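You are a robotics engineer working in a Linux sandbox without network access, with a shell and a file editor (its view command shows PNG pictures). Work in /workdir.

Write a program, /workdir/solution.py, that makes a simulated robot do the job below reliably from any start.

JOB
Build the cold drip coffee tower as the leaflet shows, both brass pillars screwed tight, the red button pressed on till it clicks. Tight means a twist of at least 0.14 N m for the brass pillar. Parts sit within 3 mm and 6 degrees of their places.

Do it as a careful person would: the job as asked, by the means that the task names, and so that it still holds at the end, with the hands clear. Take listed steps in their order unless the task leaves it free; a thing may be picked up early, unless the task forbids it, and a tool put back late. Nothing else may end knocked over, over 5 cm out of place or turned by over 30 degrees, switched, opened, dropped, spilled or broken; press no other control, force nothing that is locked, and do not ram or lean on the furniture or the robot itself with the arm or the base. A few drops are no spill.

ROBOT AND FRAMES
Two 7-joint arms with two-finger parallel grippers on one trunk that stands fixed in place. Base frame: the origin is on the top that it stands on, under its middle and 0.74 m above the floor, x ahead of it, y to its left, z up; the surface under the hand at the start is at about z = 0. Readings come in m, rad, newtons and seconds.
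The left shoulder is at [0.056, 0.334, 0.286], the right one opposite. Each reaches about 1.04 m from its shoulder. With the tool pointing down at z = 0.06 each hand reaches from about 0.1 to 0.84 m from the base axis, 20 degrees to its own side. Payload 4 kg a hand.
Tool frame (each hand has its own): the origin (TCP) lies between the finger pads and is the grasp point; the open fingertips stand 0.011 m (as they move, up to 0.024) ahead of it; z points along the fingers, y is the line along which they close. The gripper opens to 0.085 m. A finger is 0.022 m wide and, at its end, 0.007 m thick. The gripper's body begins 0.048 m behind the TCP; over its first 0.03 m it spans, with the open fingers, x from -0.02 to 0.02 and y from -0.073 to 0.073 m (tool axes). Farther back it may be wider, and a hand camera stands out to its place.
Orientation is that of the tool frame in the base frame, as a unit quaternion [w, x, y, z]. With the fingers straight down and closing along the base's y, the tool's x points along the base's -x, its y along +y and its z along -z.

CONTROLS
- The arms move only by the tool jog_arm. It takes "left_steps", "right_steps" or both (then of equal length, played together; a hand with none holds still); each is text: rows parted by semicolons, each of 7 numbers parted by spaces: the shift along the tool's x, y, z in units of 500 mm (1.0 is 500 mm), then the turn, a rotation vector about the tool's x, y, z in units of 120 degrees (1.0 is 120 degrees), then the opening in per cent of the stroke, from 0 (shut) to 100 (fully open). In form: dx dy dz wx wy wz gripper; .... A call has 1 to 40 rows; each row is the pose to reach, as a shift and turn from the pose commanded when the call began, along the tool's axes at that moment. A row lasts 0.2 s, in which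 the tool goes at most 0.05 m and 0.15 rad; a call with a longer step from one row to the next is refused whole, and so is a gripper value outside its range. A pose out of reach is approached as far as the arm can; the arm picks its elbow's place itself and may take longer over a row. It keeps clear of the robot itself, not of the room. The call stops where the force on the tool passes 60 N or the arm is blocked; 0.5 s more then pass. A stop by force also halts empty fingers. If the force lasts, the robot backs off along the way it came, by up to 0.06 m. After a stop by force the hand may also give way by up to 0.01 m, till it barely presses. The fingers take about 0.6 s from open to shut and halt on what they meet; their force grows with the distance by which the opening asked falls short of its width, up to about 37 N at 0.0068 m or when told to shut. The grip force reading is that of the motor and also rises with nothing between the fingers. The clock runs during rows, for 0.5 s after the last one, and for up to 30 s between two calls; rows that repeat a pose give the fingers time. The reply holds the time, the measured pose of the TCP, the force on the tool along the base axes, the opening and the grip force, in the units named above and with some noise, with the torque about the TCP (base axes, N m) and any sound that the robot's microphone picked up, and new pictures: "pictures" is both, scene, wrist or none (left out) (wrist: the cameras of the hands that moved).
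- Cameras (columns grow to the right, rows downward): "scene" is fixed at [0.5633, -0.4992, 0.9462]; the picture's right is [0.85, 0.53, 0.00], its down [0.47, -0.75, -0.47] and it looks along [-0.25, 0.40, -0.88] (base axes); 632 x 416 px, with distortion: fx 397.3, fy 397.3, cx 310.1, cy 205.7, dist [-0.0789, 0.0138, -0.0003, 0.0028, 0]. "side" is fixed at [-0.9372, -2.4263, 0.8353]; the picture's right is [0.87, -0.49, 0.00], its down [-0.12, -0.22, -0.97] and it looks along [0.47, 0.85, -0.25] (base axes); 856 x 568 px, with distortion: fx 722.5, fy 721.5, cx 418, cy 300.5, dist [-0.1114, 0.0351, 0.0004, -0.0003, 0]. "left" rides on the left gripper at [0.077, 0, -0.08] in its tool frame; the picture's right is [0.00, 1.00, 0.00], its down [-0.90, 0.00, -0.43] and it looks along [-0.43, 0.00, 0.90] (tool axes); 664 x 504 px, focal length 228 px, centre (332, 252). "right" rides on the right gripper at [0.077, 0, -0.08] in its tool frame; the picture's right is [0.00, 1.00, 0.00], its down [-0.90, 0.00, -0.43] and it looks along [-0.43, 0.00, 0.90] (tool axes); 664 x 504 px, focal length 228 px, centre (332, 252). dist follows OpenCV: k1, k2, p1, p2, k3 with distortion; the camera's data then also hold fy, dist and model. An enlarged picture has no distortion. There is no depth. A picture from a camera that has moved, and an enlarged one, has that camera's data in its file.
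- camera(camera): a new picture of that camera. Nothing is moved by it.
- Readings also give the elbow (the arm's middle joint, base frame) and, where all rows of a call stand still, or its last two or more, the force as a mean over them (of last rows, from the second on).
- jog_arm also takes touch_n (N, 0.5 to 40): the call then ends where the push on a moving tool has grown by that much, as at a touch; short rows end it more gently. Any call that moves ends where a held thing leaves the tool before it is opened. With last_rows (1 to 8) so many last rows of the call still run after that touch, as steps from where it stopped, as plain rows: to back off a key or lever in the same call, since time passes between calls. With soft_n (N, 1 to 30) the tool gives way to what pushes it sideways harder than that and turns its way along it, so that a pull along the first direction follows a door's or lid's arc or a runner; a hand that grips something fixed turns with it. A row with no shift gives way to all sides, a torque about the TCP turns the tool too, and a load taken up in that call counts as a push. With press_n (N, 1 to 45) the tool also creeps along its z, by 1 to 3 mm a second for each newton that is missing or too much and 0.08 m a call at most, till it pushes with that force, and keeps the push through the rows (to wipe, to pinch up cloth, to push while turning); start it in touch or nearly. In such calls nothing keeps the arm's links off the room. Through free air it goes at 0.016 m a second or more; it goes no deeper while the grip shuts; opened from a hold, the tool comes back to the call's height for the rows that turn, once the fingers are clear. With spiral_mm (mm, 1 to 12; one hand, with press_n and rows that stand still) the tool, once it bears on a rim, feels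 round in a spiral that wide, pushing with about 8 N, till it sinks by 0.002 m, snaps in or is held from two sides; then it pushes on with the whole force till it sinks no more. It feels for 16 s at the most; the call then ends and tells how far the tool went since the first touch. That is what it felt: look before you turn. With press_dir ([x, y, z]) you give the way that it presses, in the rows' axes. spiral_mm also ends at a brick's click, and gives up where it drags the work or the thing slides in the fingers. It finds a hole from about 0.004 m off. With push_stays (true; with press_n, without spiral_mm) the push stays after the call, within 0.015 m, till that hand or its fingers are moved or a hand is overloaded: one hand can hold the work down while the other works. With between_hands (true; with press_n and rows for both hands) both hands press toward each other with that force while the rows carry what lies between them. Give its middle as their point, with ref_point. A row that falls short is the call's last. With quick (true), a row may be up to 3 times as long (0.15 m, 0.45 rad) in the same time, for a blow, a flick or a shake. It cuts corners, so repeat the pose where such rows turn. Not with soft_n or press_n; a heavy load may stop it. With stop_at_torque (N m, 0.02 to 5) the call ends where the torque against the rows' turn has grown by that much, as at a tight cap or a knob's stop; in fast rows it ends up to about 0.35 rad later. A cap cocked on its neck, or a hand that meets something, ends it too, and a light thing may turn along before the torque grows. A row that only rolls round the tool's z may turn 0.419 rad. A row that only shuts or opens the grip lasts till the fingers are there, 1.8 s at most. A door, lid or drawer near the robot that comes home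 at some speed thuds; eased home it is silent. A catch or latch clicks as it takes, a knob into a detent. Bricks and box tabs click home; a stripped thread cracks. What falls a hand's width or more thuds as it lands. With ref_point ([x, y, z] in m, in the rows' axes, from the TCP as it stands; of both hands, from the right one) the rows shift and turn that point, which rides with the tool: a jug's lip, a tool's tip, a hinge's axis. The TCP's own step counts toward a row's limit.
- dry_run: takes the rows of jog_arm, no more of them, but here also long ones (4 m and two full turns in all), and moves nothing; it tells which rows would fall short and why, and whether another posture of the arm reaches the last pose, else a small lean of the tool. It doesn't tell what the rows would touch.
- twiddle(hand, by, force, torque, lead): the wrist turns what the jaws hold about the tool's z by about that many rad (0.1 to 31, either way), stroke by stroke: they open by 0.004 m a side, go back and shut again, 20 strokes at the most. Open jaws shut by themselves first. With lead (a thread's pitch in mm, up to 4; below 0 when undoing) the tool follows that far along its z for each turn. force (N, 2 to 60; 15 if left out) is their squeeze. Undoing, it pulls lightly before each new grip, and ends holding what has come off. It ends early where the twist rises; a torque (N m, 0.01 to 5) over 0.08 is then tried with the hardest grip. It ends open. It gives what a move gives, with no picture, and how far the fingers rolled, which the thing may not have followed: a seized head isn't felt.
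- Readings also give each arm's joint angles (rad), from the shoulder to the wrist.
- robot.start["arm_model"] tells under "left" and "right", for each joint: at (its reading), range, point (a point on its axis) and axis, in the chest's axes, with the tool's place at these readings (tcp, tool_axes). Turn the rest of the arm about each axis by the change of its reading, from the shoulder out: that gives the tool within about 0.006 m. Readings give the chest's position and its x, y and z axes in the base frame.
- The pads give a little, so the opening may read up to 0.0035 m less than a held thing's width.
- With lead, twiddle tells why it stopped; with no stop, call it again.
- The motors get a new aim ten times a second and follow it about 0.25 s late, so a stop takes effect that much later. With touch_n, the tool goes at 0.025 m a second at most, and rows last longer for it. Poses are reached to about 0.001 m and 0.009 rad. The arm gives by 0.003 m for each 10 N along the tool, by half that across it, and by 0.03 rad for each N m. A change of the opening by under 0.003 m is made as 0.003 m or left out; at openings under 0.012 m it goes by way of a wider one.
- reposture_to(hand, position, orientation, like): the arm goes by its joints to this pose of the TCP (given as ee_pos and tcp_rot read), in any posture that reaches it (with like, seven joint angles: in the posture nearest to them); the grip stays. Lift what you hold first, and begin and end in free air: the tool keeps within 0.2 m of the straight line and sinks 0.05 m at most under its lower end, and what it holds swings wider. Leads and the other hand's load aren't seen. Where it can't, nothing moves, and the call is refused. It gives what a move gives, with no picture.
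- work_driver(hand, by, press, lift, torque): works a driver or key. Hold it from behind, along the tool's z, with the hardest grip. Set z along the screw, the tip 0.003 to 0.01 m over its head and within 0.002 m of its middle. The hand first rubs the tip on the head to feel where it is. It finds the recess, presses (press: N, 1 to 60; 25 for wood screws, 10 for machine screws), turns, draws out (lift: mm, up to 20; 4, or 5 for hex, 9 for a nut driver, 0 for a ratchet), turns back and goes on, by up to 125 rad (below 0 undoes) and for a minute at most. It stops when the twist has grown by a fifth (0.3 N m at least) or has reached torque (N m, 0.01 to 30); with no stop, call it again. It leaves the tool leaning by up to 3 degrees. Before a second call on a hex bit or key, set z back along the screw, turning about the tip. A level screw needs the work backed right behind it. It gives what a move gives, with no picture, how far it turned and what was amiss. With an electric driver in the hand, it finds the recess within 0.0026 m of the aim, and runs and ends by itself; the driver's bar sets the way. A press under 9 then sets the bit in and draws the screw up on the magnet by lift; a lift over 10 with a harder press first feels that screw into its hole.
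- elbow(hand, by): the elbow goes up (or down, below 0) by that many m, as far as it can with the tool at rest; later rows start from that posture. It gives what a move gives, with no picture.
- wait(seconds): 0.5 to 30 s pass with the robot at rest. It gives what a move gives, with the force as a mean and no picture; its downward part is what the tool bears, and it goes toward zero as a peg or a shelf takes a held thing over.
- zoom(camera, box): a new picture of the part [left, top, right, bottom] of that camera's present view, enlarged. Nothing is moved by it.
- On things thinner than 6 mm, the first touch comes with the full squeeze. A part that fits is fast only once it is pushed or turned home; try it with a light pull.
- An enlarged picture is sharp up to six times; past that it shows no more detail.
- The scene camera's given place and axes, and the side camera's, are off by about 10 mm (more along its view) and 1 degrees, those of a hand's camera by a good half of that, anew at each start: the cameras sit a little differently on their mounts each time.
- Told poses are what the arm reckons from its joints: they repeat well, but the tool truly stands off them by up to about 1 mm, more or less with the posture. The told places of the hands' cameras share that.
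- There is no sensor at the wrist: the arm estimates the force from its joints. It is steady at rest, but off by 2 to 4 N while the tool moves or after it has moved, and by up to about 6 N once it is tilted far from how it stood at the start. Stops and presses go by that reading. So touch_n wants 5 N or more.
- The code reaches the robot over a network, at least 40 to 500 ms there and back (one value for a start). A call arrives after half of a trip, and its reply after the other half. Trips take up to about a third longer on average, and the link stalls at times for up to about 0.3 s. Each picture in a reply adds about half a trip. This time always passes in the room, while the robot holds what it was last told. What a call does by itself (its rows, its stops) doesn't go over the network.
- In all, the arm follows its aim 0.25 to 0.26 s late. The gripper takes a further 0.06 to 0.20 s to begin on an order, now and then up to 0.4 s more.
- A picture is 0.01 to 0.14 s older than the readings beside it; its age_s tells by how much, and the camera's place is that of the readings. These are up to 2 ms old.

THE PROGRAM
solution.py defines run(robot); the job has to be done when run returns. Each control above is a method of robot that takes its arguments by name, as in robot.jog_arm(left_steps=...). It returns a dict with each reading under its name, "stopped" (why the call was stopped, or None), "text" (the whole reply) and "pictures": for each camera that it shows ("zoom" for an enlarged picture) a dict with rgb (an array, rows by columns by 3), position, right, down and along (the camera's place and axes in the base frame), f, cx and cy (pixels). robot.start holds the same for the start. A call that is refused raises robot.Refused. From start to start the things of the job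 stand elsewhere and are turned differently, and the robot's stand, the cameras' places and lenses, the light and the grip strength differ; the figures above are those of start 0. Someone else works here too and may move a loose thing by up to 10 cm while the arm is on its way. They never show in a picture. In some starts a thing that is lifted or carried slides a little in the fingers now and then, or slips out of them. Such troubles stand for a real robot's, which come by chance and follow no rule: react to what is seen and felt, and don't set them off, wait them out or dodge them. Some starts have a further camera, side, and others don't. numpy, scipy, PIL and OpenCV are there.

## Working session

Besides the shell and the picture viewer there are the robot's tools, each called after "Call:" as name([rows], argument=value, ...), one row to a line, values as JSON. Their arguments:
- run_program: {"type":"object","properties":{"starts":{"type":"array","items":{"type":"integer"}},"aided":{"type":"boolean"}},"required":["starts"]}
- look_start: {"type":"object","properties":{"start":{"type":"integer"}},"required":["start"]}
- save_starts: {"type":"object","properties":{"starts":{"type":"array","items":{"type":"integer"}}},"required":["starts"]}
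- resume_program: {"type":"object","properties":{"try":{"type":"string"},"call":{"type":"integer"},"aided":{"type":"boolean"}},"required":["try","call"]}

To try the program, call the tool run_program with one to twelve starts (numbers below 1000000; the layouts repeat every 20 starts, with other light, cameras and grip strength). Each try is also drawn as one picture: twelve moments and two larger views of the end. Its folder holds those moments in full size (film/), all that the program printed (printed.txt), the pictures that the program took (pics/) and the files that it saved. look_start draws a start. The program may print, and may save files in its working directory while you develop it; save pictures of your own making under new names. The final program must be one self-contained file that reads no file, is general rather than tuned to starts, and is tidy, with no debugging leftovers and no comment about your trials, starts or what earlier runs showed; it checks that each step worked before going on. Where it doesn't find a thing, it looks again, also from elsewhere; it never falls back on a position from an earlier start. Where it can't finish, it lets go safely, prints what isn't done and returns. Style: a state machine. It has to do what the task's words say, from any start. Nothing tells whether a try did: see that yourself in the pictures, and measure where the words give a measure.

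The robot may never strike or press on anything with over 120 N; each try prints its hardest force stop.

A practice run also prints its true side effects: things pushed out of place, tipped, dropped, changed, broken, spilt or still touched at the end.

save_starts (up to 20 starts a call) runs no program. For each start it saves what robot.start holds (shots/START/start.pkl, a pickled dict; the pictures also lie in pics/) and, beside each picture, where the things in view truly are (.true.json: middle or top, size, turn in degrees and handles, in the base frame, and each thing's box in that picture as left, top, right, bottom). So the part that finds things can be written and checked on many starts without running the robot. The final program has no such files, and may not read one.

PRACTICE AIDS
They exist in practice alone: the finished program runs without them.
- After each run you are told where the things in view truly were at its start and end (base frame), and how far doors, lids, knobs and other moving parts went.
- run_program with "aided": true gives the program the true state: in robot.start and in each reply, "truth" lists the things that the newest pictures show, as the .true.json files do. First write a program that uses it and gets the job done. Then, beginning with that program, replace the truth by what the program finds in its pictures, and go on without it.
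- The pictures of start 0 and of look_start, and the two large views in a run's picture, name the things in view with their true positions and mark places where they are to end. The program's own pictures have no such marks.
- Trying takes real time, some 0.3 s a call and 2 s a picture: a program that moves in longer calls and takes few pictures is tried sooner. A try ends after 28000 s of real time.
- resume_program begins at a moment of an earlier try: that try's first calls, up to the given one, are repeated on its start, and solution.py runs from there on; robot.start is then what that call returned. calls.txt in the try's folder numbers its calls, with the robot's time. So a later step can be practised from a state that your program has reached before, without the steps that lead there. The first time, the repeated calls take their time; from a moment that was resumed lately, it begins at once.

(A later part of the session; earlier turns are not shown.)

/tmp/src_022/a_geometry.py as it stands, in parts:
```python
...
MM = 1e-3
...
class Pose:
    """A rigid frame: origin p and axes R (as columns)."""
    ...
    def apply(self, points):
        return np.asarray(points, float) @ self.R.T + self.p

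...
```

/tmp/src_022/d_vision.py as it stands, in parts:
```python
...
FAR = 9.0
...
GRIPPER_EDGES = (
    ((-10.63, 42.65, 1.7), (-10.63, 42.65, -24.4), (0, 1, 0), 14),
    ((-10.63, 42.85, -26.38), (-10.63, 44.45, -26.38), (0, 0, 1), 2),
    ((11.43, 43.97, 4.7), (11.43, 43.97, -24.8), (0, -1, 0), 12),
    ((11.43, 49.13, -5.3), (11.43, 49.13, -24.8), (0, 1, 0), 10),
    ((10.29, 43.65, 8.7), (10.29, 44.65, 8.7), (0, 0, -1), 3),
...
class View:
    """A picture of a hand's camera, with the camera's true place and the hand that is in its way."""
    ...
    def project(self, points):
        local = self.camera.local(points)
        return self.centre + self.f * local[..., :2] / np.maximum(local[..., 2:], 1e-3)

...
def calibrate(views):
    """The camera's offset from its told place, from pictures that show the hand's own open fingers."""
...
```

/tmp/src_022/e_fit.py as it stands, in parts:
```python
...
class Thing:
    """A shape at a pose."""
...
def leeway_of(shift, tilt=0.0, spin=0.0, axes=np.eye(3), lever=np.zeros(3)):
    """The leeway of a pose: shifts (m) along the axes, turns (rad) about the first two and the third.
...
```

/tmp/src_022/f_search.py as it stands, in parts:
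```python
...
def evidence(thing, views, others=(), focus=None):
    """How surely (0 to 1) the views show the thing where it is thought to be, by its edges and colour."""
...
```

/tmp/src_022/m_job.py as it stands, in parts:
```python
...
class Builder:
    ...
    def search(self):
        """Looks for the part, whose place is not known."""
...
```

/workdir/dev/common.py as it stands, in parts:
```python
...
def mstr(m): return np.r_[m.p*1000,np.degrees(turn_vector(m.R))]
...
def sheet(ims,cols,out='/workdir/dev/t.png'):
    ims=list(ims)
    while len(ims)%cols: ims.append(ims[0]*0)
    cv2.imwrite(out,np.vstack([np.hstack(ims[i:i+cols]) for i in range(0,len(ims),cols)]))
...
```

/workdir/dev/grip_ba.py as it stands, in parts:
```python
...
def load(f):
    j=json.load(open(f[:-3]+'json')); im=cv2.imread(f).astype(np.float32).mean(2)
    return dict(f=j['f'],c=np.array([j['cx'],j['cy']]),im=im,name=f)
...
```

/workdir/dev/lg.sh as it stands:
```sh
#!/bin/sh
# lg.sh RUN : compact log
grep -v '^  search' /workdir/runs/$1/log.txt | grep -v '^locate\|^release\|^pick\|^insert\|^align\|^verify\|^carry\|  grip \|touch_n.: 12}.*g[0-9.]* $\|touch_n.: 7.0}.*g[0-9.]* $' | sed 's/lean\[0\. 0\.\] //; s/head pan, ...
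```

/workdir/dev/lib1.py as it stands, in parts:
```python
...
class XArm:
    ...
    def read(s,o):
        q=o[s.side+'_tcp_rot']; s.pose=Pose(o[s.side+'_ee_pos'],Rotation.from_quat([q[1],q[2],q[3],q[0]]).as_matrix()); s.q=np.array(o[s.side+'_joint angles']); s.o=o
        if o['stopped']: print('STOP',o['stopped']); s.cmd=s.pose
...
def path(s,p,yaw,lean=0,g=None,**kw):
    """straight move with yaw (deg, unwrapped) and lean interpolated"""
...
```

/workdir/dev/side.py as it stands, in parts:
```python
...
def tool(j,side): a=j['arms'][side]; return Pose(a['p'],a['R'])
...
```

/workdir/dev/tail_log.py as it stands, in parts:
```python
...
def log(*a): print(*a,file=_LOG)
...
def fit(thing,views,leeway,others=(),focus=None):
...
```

```bash
cd /workdir; cat > dev/stat.py <<'EOF'
"""stat.py BATCH: per step table of inspect offsets in tool axes, spirals"""
import sys,glob,re,numpy as np
for r in sorted(glob.glob(f'/workdir/runs/{sys.argv[1]}_start*')):
    L=open(r+'/log.txt').read().split('\n'); out=[]; sp=0; arm=''; bz={}
    num=lambda s:[float(x) for x in re.findall(r'-?\d+\.?\d*',s)]
    for l in L:
        if l.startswith(('align','verify')): arm=l.split(' #')[0].split()[-1][0]
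        if 'spiral_mm' in l: sp+=1
        m=re.search(r'(track_tower|side_view) base\[([^]]*)\]',l)
        if m: bz.setdefault(arm if m[1]=='track_tower' else {'l':'r','r':'l'}[arm],[]).append(num(m[2])[2])
        m=re.search(r'inspect (\w+)\[.*tool-d\[([^]]*)\] ev\[([^]]*)\]',l)
        if m: out.append(f'{m[1][:4]}/{arm}{"*"*min(sp,3)}'+'(%.1f %.1f %.1f)'%tuple(num(m[2]))); sp=0
    print(r[-2:],'base z',{k:round(float(np.median(v)),1) for k,v in bz.items()},' '.join(out[:22]))
EOF
python3 dev/stat.py 022; sh dev/lg.sh 022_start67 220 | grep -A32 'near 0.41 seat' | cut -c1-200
```

```text
61 base z {'l': 0.9, 'r': 0.2} coas/l(1.8 -1.2 0.5) cara/r*(4.4 -2.6 0.3) cara/r(3.6 0.7 1.2) cara/r(4.7 2.8 3.3) cara/r(4.7 2.8 10.3) cara/r(6.6 1.6 3.6)
62 base z {'r': 1.0, 'l': 0.9} coas/r(1.1 -0.4 0.3) cara/r(-0.4 -0.5 0.8) coll/r(0.1 -0.8 0.6) deck/r(-0.4 -0.1 0.3) pill/l(0.1 0.5 0.9) pill/l(0.1 0.3 1.0) cham/r(-0.2 -0.9 0.3) filt/r(0.0 0.2 0.3) spre/r(0.8 -0.0 0.4) deck/l(0.3 0.3 1.0) fini/l(-0.2 -0.2 0.7) fini/l*(0.5 0.0 0.5) seat/r(0.2 -0.9 0.3) rod/r(-0.3 -0.3 0.1) tank/l(0.2 0.7 0.5) lid/r(1.0 0.2 -0.2) butt/r(0.1 -0.4 -0.1)
63 base z {'l': 0.7, 'r': 0.5} coas/l(0.5 -0.9 0.4) cara/l(0.5 -0.3 0.7) coll/r(-0.6 -0.4 1.0) deck/l(-0.3 -0.3 0.5) pill/l(0.3 -0.3 0.8) pill/l*(1.4 0.2 0.9) cham/r(-0.6 0.1 0.3) filt/r(-0.7 -0.3 0.0) spre/l(-0.2 -0.4 -0.1) deck/l(0.0 -0.0 0.9) fini/l(0.1 -0.2 0.5) fini/r(-0.7 0.2 0.6) seat/r(-0.1 0.3 0.3) rod/r(-0.6 -0.2 0.6) tank/r(-0.7 -0.6 0.4) lid/r(-0.5 -0.4 0.1) butt/r(-0.6 0.3 -0.2)
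64 base z {'r': -2.3, 'l': -0.6} coas/r***(-0.9 -0.9 -0.8) cara/r(0.1 -0.7 0.5) coll/r(-0.6 -0.8 0.3) deck/l(0.2 0.2 -0.1) pill/l(0.2 1.1 0.1) pill/l(1.1 1.4 -0.8) cham/r**(-0.7 0.5 0.1) filt/r(-0.3 0.1 0.5) spre/r(-0.6 1.1 0.5) deck/l(-0.7 -0.1 0.9) fini/l(-0.8 -0.0 1.7) fini/l(0.1 -0.1 0.4) seat/r(0.2 0.6 0.5) rod/r(4.0 0.2 -3.3) tank/r(0.0 -0.0 0.3) lid/l(-1.6 -0.5 0.4) butt/r(0.0 -0.2 0.4)
65 base z {'l': 0.2, 'r': -1.8} coas/l(-0.4 -0.8 0.6) cara/r(0.1 0.6 0.5) coll/r(-0.7 0.2 0.4) deck/l(0.2 0.6 0.6) pill/l(1.5 -0.5 0.6) pill/l(-2.1 0.5 1.8) cham/r(0.2 1.1 0.7) filt/r(-0.3 0.3 -0.2) spre/r(-0.7 -0.3 -0.4) deck/l(0.4 -0.2 1.0) fini/l(-0.0 -0.3 0.4) fini/l(-0.1 -0.1 0.2) seat/l(0.1 -0.6 0.4) rod/r(-1.8 0.7 -1.2) tank/r(-0.5 0.4 -0.0) lid/r(-0.1 -0.4 -0.9) butt/r(1.0 1.1 -0.7)
66 base z {'l': 0.6, 'r': 1.1} coas/l***(-0.1 -0.7 0.5) cara/r(-0.8 -0.8 1.6) coll/r(-0.5 -0.6 0.8) deck/l(0.6 0.2 0.7) pill/l(1.9 -0.4 0.6) pill/l(-0.9 -0.6 1.7) cham/r(0.2 -0.4 0.3) filt/r(0.7 -0.1 0.1) spre/r(-0.0 -0.1 0.1) deck/l(0.4 -0.2 1.3) fini/l(0.3 0.1 0.2) fini/l(-0.4 -0.0 0.5) seat/r(-0.5 0.5 -0.0) rod/r(-0.1 0.1 -0.6) tank/r(-0.5 0.3 0.3) lid/r(-0.5 -0.6 -0.1) butt/r(0.1 -0.2 -0.0)
67 base z {'l': 0.8, 'r': 1.2} coas/l(-0.1 -0.7 -0.1) cara/r(-0.7 -0.4 0.7) coll/r(-0.5 -0.6 0.8) deck/l(-0.2 -0.8 -0.1) pill/l(-0.6 -0.1 0.3) pill/l(0.2 -0.1 -0.2) cham/r(-0.8 0.1 0.4) filt/r(-0.2 -0.6 0.3) spre/r(-0.1 0.1 0.1) deck/l(0.5 0.4 1.0) fini/l*(0.6 -0.0 0.6) fini/l(-0.2 -0.3 0.4) seat/r***(-0.7 -1.8 -0.0) rod/r(-0.9 -0.2 -0.0) tank/r(-0.3 0.6 0.6) lid/r(-0.5 0.9 0.1) butt/r(-0.2 -0.1 -0.1)
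73 base z {'r': -0.2, 'l': 1.0} coas/r(-0.6 0.5 -0.1) cara/r(-0.3 0.9 0.7) coll/r(0.5 0.2 0.7) deck/l(0.2 0.5 0.1) pill/l(0.4 0.1 -0.3) pill/l(0.1 0.3 -0.4) cham/r(0.4 0.8 0.0) filt/r(-0.4 0.4 -0.1) spre/r(0.1 0.9 -0.3) deck/l(0.3 0.5 0.3) fini/l(0.2 -0.5 0.6) fini/r(-0.4 0.3 0.7) seat/r(0.1 0.1 0.1) rod/r(0.4 0.5 -0.6) tank/r(-0.6 0.1 0.0) lid/r(-0.5 -0.4 -0.3) butt/r(-0.3 0.1 0.0)
75 base z {'l': 1.3, 'r': 0.6} coas/l(-3.3 -0.9 -0.5) coas/l(-0.9 -3.5 -0.4) coas/l(-0.9 -3.9 1.8) coas/l(-0.7 -3.9 7.7) coas/l(2.2 -1.9 8.6)
77 base z {'l': 1.3, 'r': 1.2} coas/l***(0.5 -0.0 0.2) cara/r(0.1 0.2 0.4) coll/r(-0.5 -0.2 1.0) deck/l(0.4 0.5 0.5) pill/l(-0.6 -0.1 1.1) pill/l(-0.3 0.2 0.6) cham/l(0.5 0.3 -0.1) filt/r(-0.3 1.0 0.1) spre/r(-0.0 0.4 0.2) deck/l(-0.1 -0.3 0.9) fini/l(-0.5 -0.2 1.0) fini/l(-0.0 -0.1 0.2) seat/r(-0.4 -0.2 0.4) rod/r(-0.5 -0.3 -0.0) tank/r(-1.0 0.4 0.7) lid/r(0.9 0.2 -0.5) butt/l(0.3 -0.7 -0.7)
 near 0.41 seat[ 556.2 -325.2 1. ] lean[12.8 10.2]
 fit#374 measure_part seat[ 556.5 -324.6 0.9] lean[12.9 10.2] d[0.3 0.7 0. ] tool-d[-0.6 -0.3 -0.3] ev[0.34]
 load#379 seat[ 556.4 -325. 41.1] lean[12.9 10.1] tool-d[0. 0. 0.] 0.1:[0.22] -2.1:[0.25] -6.9:[0.24] -14.8:[0.08]
 yaw 134 q [ 0.93 0.51 -0.42 1.28 0.32 1.47 -2.16] grip 20.5
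 load#381 seat[277.4 102.7 233.2] lean[0.1 0. ] tool-d[-1.7 -0.3 6.9] -0.1:[0.3] -4.7:[0.37] -7.0:[0.37] -18.5:[0.2] SLID
 fit#382 track_tower deck[317.9 59.7 174.4] yaw 84.4 d[-0.9 1.7 -0.2] tool-d[-1.9 -0.5 -0.1] ev[0.69]
 fit#383 measure_mate deck[317.9 59.6 174.4] yaw 84.4 d[-0. -0.1 -0. ] tool-d[0. 0.1 0. ] ev[0.74]
 fit#388 side_view deck[318.5 59.1 174.5] yaw 84.4 d[ 0.6 -0.6 0.1] tool-d[0.9 0. 0. ] ev[0.77]
 load#388 seat[318.2 60.6 190.6] lean[0.1 0.2] tool-d[ 0.3 -0.2 -1.1] 1.2:[0.31, 0.16] 0.4:[0.3, 0.12] -13.4:[0.2, 0.06] -15.9:[0.13, 0.05]
 #390 t787.8 jog_arm {'touch_n': 7.0} p[317. 60.3 224.5] F[0.4, -2.2, 2.4] w20.5 g37.0 13: TOUCH
 #391 t798.6 jog_arm {'press_n': 10, 'spiral_mm': 3, 'press_dir': [-0.13352819267290383, -0.0010690803947418573, 0.9910444383722746]} p[313.2 51. 224.8] F[2.5, 5.5, 10.6] w20.5 g37.3 the right tool we
 #392 t800.1 jog_arm {'touch_n': 7.0} p[312.6 51.1 225. ] F[0.7, 0.0, 2.0] w20.5 g37.1 4: TOUCH
 #393 t817.3 jog_arm {'press_n': 10, 'spiral_mm': 3, 'press_dir': [-0.13018719609886456, 0.010922939372786109, 0.9914292629166108]} p[313.4 49.2 224.9] F[2.0, 1.2, 9.5] w20.1 g37.0 the right tool went
 !! Trouble it stays 6 mm above its place
recover seat right #393 t817.3 real1711 cpu114 mb303
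 load#395 seat[312.9 47.6 212.7] lean[-0.6 -0.5] tool-d[0. 0. 0.] 0.5:[0.37] 0.1:[0.36] -6.7:[0.28] -18.1:[0.06]
 yaw 124 q [ 0.99 0.54 -0.31 1.21 0.26 1.52 -2.28] grip 20.1
 load#397 seat[283.5 108.3 237.3] lean[0.2 0.3] tool-d[0. 0. 0.] 0.4:[0.29] 0.7:[0.34] -6.4:[0.25] -17.5:[0.07]
 fit#398 track_tower deck[317. 58.3 174.3] yaw 84.5 d[-0.9 -1.5 -0.1] tool-d[0.7 1.6 0.3] ev[0.7]
 fit#399 measure_mate deck[317.1 58.2 174.2] yaw 84.5 d[ 0.1 -0.1 -0. ] tool-d[ 0.1 -0. 0. ] ev[0.73]
 fit#404 side_view deck[317.7 57.7 174.5] yaw 84.5 d[ 0.7 -0.6 0.2] tool-d[ 0.9 -0.2 -0.1] ev[0.74]
 load#404 seat[316.6 58.5 190.9] lean[-0.1 -0.2] tool-d[-0.4 -0.1 -1.4] 1.4:[0.38, 0.17] 1.0:[0.4, 0.13] -7.0:[0.22, 0.05] -19.4:[0.12, 0.02]
 #407 t831.8 jog_arm {'touch_n': 7.0} p[316.4 58.6 222.5] F[0.7, -1.2, 1.4] w20.1 g36.5 14: TOUCH
 #408 t849.0 jog_arm {'press_n': 10, 'spiral_mm': 3, 'press_dir': [-0.13419350870103955, -0.0017224493978055073, 0.9909536494662986]} p[317.2 60. 215.5] F[-1.9, -3.2, 7.3] w19.4 g35.9 the right tool w
 RESULT seat off [ 0.9 1.9 -1.5]
 fit#413 side_view deck[317.9 58.6 174.4] yaw 84.5 d[0.9 0.3 0.1] tool-d[ 0.3 -0.9 -0.1] ev[0.63]
 fit#413 inspect seat[318.2 59.8 160. ] lean[0.3 0.3] d[ 1.1 1.6 -0. ] tool-d[-0.7 -1.8 -0. ] ev[0.77, 0.38]
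== approach rod right #413 t852.9 real1835 cpu115 mb303
 plan right yaw 60 open 29 q [ 0.13 0.32 0.19 2.04 -0.07 0.8 -2. ]
 near 0.51 stand[ 415.2 -335.9 8.1] lean[0. 0.]
 fit#418 measure_part stand[ 415.2 -335.9 8. ] d[-0. -0.1 -0. ] tool-d[0.1 0. 0. ] ev[0.51]
 load#423 rod[ 414.8 -336. 48.1] tool-d[0. 0. 0.] 0.2:[0.35] -0.3:[0.32] -14.6:[0.33] -18.9:[0.2]
 yaw 120 q [ 0.89 0.48 -0.35 1.27 0.16 1.42 -2.27] grip 5.3
```

```bash
cd /workdir; python3 - <<'EOF'
import cv2,numpy as np,glob
g=lambda p:cv2.imread(sorted(glob.glob(p))[0])
a=[np.hstack([g('runs/022_start67/f374_*'),g('runs/022_start67/f379_*')]),g('runs/022_start67/f388_load*'),np.hstack([g('runs/022_start64/f596_*'),g('runs/022_start64/f610_*')])]
cv2.imwrite('dev/t.png',np.vstack(a))
EOF
```

```text
(no output)
```

View /workdir/dev/t.png

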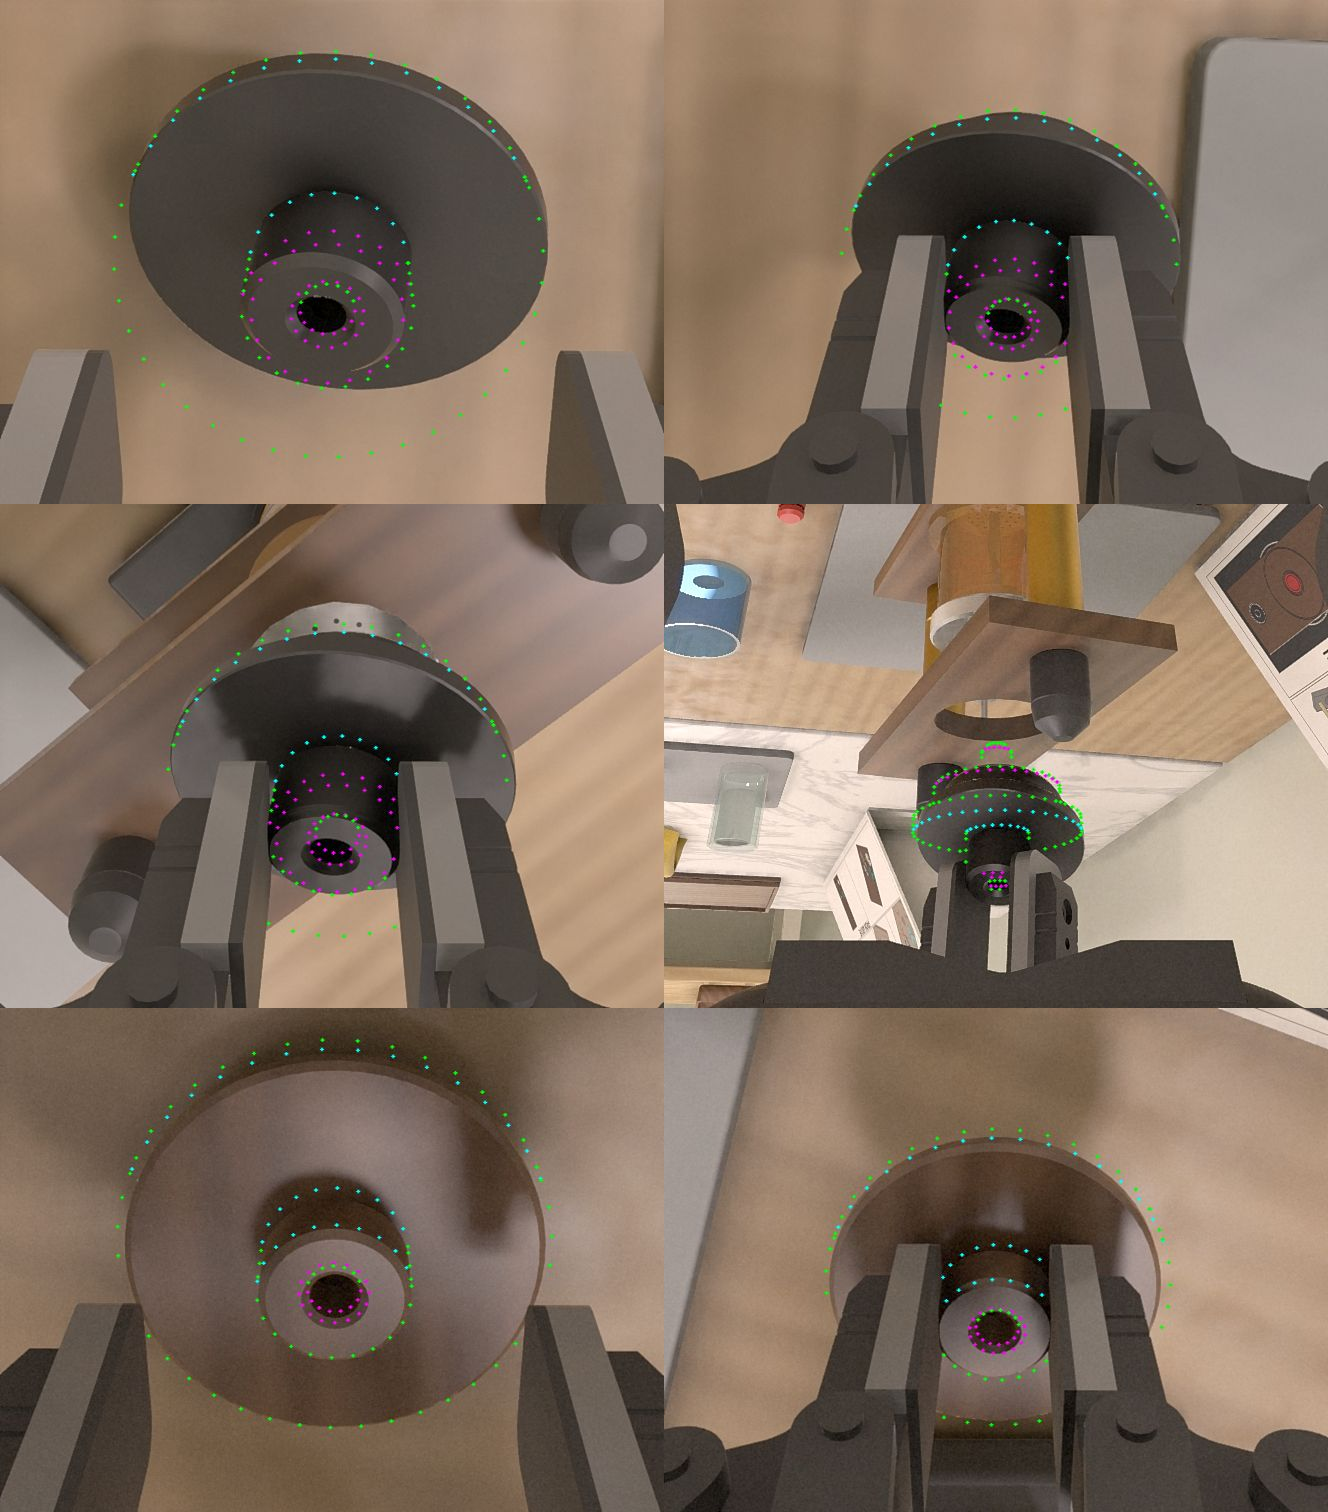

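```bash
cd /workdir; ls runs/022_start64/pics | head -8; ls runs/022_start64/pics | wc -l; cat > dev/fits.py <<'EOF'
"""rebuilds the views of the logged fits"""
exec(open('/workdir/dev/common.py').read())
def _T(t): return Thing(t[0],Pose(t[1],t[2]))
class Run:
    def __init__(s,r):
        s.d=f'/workdir/runs/{r}'; s.fits=pickle.load(open(s.d+'/fits.pkl','rb')); s.files=[f for f in sorted(glob.glob(s.d+'/pics/*.png'),key=lambda f:int(os.path.basename(f).split('_')[0])) if not os.path.basename(f).startswith('000_')]
        s.calls=pickle.load(open(s.d+'/calls.pkl','rb')); s.pics=[c for c in s.calls if c[1] in('zoom','camera')]
        S=list(pickle.load(open(s.d+'/snaps.pkl','rb')).values())[0]; s.mount={h:Pose(a[0],a[1]) for h,a in zip(('right','left'),S['arms'])}; s.gain={h:np.array(a[2]) for h,a in zip(('right','left'),S['arms'])}
    def picture(s,i):
        c=s.pics[i]; p=dict(list(c[3]['pictures'].values())[0]); p['rgb']=cv2.imread(s.files[i])[:,:,::-1]; return p,c[2]['camera']
    def view(s,v):
        p,side=s.picture(v[0]); w=View(p,gain=v[3]); w.camera=Pose(v[1],v[2]); f=cv2.imdecode(np.frombuffer(v[4],np.uint8),-1)/np.float32(1e4); w.free=np.where(f>5.9,np.float32(FAR),f); w.side=side; w.gain=v[3]; return w
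    def each(s,who):
        for f in s.fits:
            if f['who'] in who: yield f,_T(f['thing']),_T(f['out']),[s.view(v) for v in f['views']],[_T(t) for t in f['others']]
EOF
cat > /tmp/t.py <<'EOF'
exec(open('/workdir/dev/fits.py').read())
SIZE_ERROR=1e-6
import collections; A=collections.defaultdict(list)
for r in sorted(glob.glob('runs/022_start*')):
    R=Run(r[5:]); out=[]
    for f,t,o,V,O in R.each(('measure_part',)):
        if evidence(o,V,O)<.15 or o.pose.tilt>.02: continue
        n=o
        for _ in range(2): n=fit(n,V,leeway_of([.002,.002,.004],0,.02*(not o.shape.round)),O)
        z=(n.pose.p[2]-round(o.pose.p[2]/.008)*.008)*1e3
        out.append(f'{o.kind[:4]}/{V[0].side[0]} {z:.1f}({evidence(o,V,O):.2f},{evidence(n,V,O):.2f})'); A[r[-2:],V[0].side[0],o.kind].append(z)
    print(r[-2:],' '.join(out).replace('0.','.'))
pickle.dump(dict(A),open('/tmp/A.pkl','wb'))
cams=sorted({k[:2] for k in A}); kinds=sorted({k[2] for k in A}); M=[];y=[]
for k,v in A.items():
    for z in v: M.append([k[:2]==c for c in cams]+[k[2]==c for c in kinds]); y.append(z)
M=np.array(M,float); y=np.array(y); w=np.ones(len(y))
for _ in range(10): x=np.linalg.solve(M.T@(M*w[:,None])+np.diag([.01]*len(cams)+[.3]*len(kinds)),M.T@(w*y)); w=1/(1+((y-M@x)/.7)**2)
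print({c[0]+c[1]:round(a,1) for c,a in zip(cams,x)}); print({c:round(a,1) for c,a in zip(kinds,x[len(cams):])}); print(np.percentile(abs(y-M@x),[50,90]))
EOF
python3 /tmp/t.py
```

```text
000_left.json
000_left.png
000_right.json
000_right.png
000_scene.json
000_scene.png
000_side.json
000_side.png
546
61 coas/l -1.0(.75,.79) cara/r .4(.50,.51)
62 coas/r -1.1(.69,.74) cara/r -.3(.65,.64) coll/r -1.6(.75,.80) deck/r -.7(.71,.72) pill/l -.9(.77,.78) pill/l -1.4(.75,.72) cham/r -.9(.61,.63) filt/r .0(.70,.70) spre/r -.8(.86,.88) deck/l .1(.74,.74) fini/l -.7(.83,.83) fini/l -.7(.73,.71) seat/r -.6(.74,.75) stan/r .3(.45,.46) tank/l -.2(.74,.74) butt/r -.8(.80,.80)
63 coas/l -.7(.78,.80) coll/r -1.5(.80,.87) deck/l -.2(.79,.79) pill/l -1.0(.70,.73) pill/l -1.5(.74,.76) cham/r -.7(.60,.61) filt/r -.2(.59,.59) spre/l .1(.86,.86) deck/l .2(.78,.78) fini/l -1.0(.89,.89) fini/r -1.8(.70,.70) seat/r -.5(.80,.81) stan/r 1.0(.47,.49) lid/r -2.0(.46,.48) butt/r -.8(.76,.77)
64 coas/r -.6(.77,.78) cara/r -.0(.59,.59) coll/r -.8(.81,.83) deck/l -3.7(.71,.71) pill/l -4.2(.62,.69) pill/l -4.3(.57,.70) cham/r -.7(.67,.68) cham/r -.5(.66,.66) filt/r .2(.61,.61) spre/r -.1(.91,.91) deck/l -3.9(.45,.75) fini/l 3.2(.73,.72) fini/l -4.8(.69,.75) seat/r -.4(.76,.76) stan/r 1.4(.52,.53) tank/r -.8(.74,.74) lid/l -4.4(.22,.31) lid/l -4.6(.26,.39) butt/r -.3(.75,.75)
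65 coas/l -.4(.80,.81) coll/r -3.1(.66,.81) deck/l .2(.75,.76) pill/l -2.3(.68,.74) pill/l -1.9(.75,.78) cham/r -2.1(.64,.68) filt/r -1.5(.53,.58) spre/r -2.9(.63,.88) deck/l .4(.76,.77) fini/l -1.1(.72,.73) fini/l -1.4(.82,.84) seat/l -.1(.74,.74) stan/r -.3(.52,.52) tank/r -2.8(.52,.72) lid/r -3.4(.38,.50) butt/r -2.0(.74,.71)
66 coas/l -.5(.80,.82) cara/r .5(.57,.59) coll/r -1.1(.85,.88) deck/l -.1(.78,.78) pill/l -1.7(.72,.75) pill/l -2.0(.76,.77) cham/r .1(.75,.75) filt/r .6(.68,.67) spre/r -.1(.77,.77) deck/l .5(.76,.76) fini/l -1.4(.88,.89) fini/l -1.5(.86,.87) seat/r -.2(.79,.78) stan/r 1.5(.54,.57) tank/r -.6(.73,.74) butt/r -.2(.77,.77)
67 coas/l -.6(.78,.80) cara/r .4(.54,.54) coll/r -.7(.85,.86) deck/l .2(.75,.75) pill/l -.8(.70,.72) pill/l -1.7(.68,.68) cham/r -.2(.76,.74) filt/r .2(.60,.58) spre/r -.1(.88,.88) deck/l .2(.75,.75) fini/l -1.2(.73,.75) fini/l -.9(.88,.90) stan/r .6(.51,.52) tank/r -.8(.83,.84) lid/r -1.2(.62,.66) butt/r -.4(.79,.79)
73 coas/r -.9(.74,.77) cara/r .3(.49,.50) deck/l -.1(.75,.75) pill/l -2.2(.70,.72) pill/l -2.3(.70,.70) cham/r -.4(.71,.72) filt/r -.0(.71,.71) spre/r -.3(.89,.89) deck/l .2(.74,.74) fini/l -1.2(.89,.91) fini/r -1.8(.80,.81) seat/r -.7(.74,.74) stan/r .4(.55,.54) lid/r -1.2(.65,.66) butt/r -.6(.76,.76)
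75 coas/l -.3(.80,.81)
77 coas/l -.3(.80,.81) cara/r .1(.54,.54) coll/r -1.2(.74,.80) deck/l -.1(.73,.73) pill/l -.7(.76,.76) pill/l -1.3(.64,.65) cham/l .4(.63,.64) filt/r -.1(.75,.75) spre/r -.2(.88,.88) deck/l -.1(.74,.74) fini/l -.5(.83,.86) fini/l -.6(.77,.77) seat/r -.3(.81,.81) stan/r 1.1(.52,.56) tank/r -.4(.71,.71) lid/r -.9(.42,.41) butt/l -.0(.81,.82)
{'61l': np.float64(-0.8), '61r': np.float64(-0.2), '62l': np.float64(0.1), '62r': np.float64(-0.9), '63l': np.float64(-0.2), '63r': np.float64(-0.8), '64l': np.float64(-3.7), '64r': np.float64(-0.4), '65l': np.float64(-0.3), '65r': np.float64(-2.3), '66l': np.float64(-0.4), '66r': np.float64(-0.2), '67l': np.float64(-0.2), '67r': np.float64(-0.4), '73l': np.float64(-0.5), '73r': np.float64(-0.7), '75l': np.float64(-0.1), '77l': np.float64(0.0), '77r': np.float64(-0.4)}
{'button': np.float64(0.1), 'carafe': np.float64(0.6), 'chamber': np.float64(0.1), 'coaster': np.float64(-0.2), 'collar': np.float64(-0.6), 'deck': np.float64(0.3), 'filter': np.float64(0.7), 'finial': np.float64(-0.8), 'lid': np.float64(-0.8), 'pillar': np.float64(-1.2), 'seat': np.float64(0.1), 'spreader': np.float64(0.2), 'stand': np.float64(1.4), 'tank': np.float64(-0.3)}
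[0.159 0.427]
```

```bash
cd /workdir; cat > /tmp/t.py <<'EOF'
exec(open('/workdir/dev/fits.py').read())
ims=[]
for r in sorted(glob.glob('runs/022_start*')):
    R=Run(r[5:])
    for k,h in enumerate(('right','left')):
        V=[View(R.picture(2*k+i)[0]) for i in range(2)]; m,q=calibrate(V); print(r[-2:],h[0],mstr(m).round(1),round(q,2),'f',V[0].f,'grain %.4f'%V[1].grain)
        if (r[-2:],h[0]) in(('64','l'),('65','r'),('67','l'),('62','r')):
            v=V[1]; v.camera=v.told*m; im=cv2.resize((255*(v.rgb[:,:,::-1]/255)**.6).astype(np.uint8),None,fx=1,fy=1)
            for a,b,d,c in GRIPPER_EDGES:
                for s in(1,-1):
                    for p in v.project(v.tool.apply(np.linspace(a,b,c)*MM*[1,s,1]))-.5: cv2.circle(im,(int(p[0]*16),int(p[1]*16)),16,(0,255,0),-1,cv2.LINE_AA,4)
            ims.append(im)
sheet(ims,2)
EOF
python3 /tmp/t.py
```

```text
61 r [-1.6  1.6 11.3  0.  -0.   0.2] 0.97 f 227.5 grain 0.0039
61 l [-1.7 -3.2  3.2 -0.3  0.1 -0.4] 0.97 f 227.5 grain 0.0041
62 r [-0.5  2.9  3.3 -0.1  0.4  0. ] 1.0 f 227.5 grain 0.0064
62 l [-3.2 -2.2  3.4 -0.1 -0.3 -0.1] 1.0 f 227.5 grain 0.0060
63 r [-2.8  1.4 -5.2 -0.1 -0.2  0. ] 0.99 f 227.5 grain 0.0084
63 l [ 0.7  1.5 -5.8  0.2  0.1 -0.8] 0.98 f 227.5 grain 0.0059
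64 r [ -4.7   2.5 -11.9   0.3  -0.3   0.4] 0.99 f 227.5 grain 0.0055
64 l [  1.7   0.5 -13.6   0.   -0.   -0.3] 0.99 f 227.5 grain 0.0081
65 r [  2.4  -2.2 -13.8  -0.2   0.2  -0. ] 1.0 f 227.5 grain 0.0064
65 l [-1.6  2.  -1.6  0.3 -0.1  0. ] 0.98 f 227.5 grain 0.0056
66 r [-1.8  6.2  2.6 -0.2  0.8 -0.4] 1.0 f 227.5 grain 0.0080
66 l [-6.4 -2.3 -4.4  0.2  0.3 -0.1] 0.99 f 227.5 grain 0.0045
67 r [ 0.3 -2.5 -3.5  0.2  0.3 -0.1] 1.0 f 227.5 grain 0.0041
67 l [-0.5  3.3 -4.1  0.  -0.1  0.2] 1.0 f 227.5 grain 0.0078
73 r [-0.4 -1.5 -0.3  0.3 -0.   0.1] 1.0 f 227.5 grain 0.0074
73 l [-3.1 -1.7 -7.6  0.2 -0.1  0.2] 0.98 f 227.5 grain 0.0043
75 r [ 0.   4.2 -0.5 -0.7 -0.2  0.4] 1.0 f 227.5 grain 0.0051
75 l [-3.1  0.3  6.7  0.   0.  -0.5] 1.0 f 227.5 grain 0.0053
77 r [  2.  -10.5  -0.4   0.    0.4   0.1] 1.0 f 227.5 grain 0.0055
77 l [ 3.   1.6  9.5  0.3 -0.4 -0.6] 0.99 f 227.5 grain 0.0076
```

View /workdir/dev/t.png

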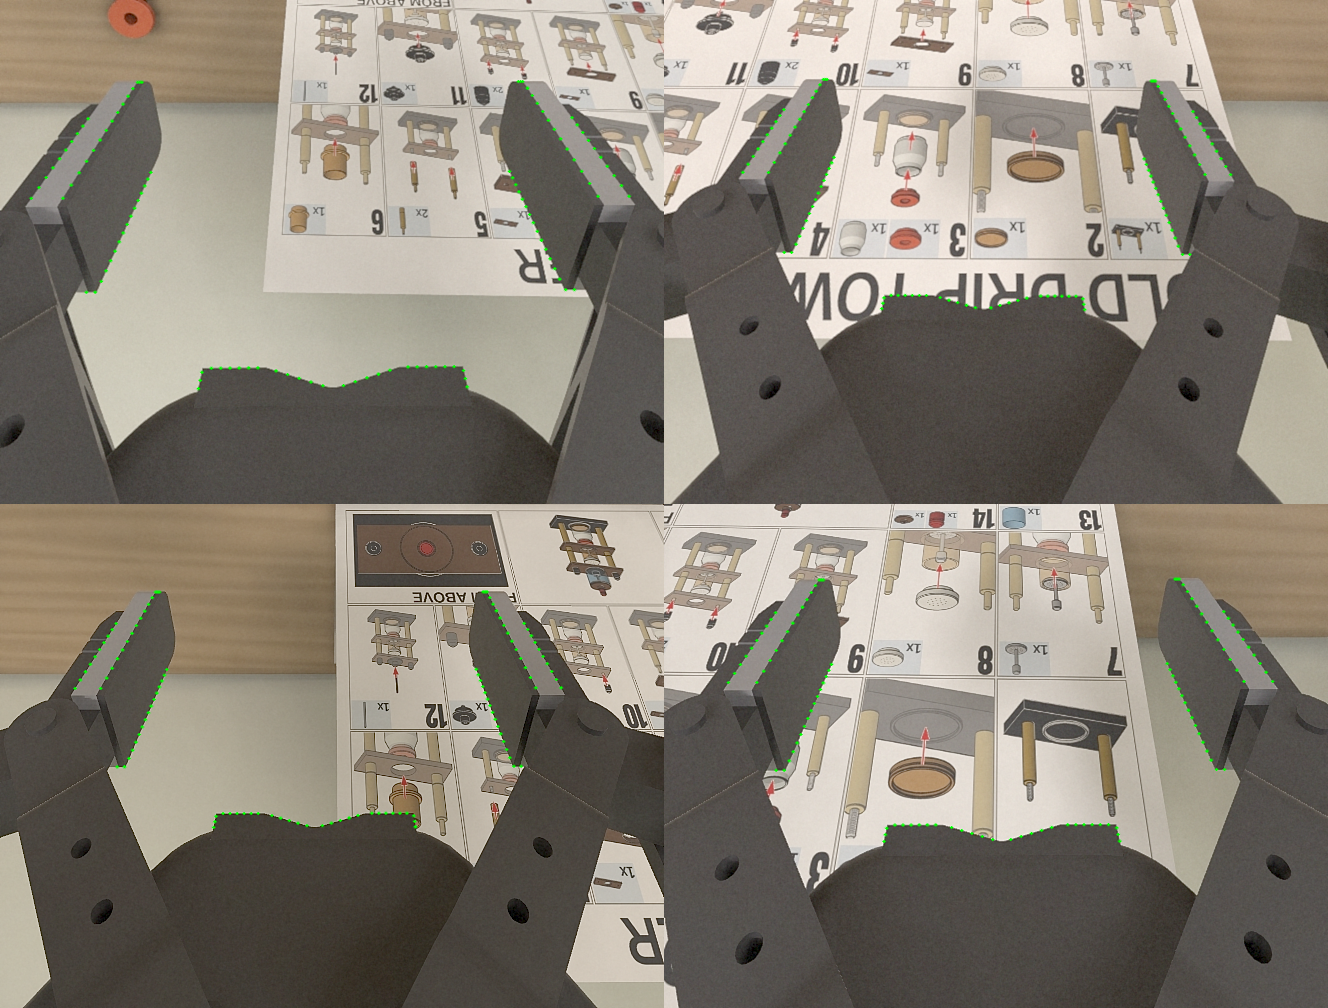

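```bash
cd /workdir && wc -l src/*.py
```

```text
   112 src/a_geometry.py
   100 src/b_chain.py
   219 src/c_shapes.py
    60 src/c_sparts.py
   204 src/d_vision.py
   123 src/e_fit.py
   166 src/f_search.py
   161 src/g_arm.py
   144 src/h_room.py
    69 src/i_steps.py
    98 src/j_scene.py
   113 src/k_plans.py
   234 src/l_lookout.py
   350 src/m_job.py
  2153 total
```

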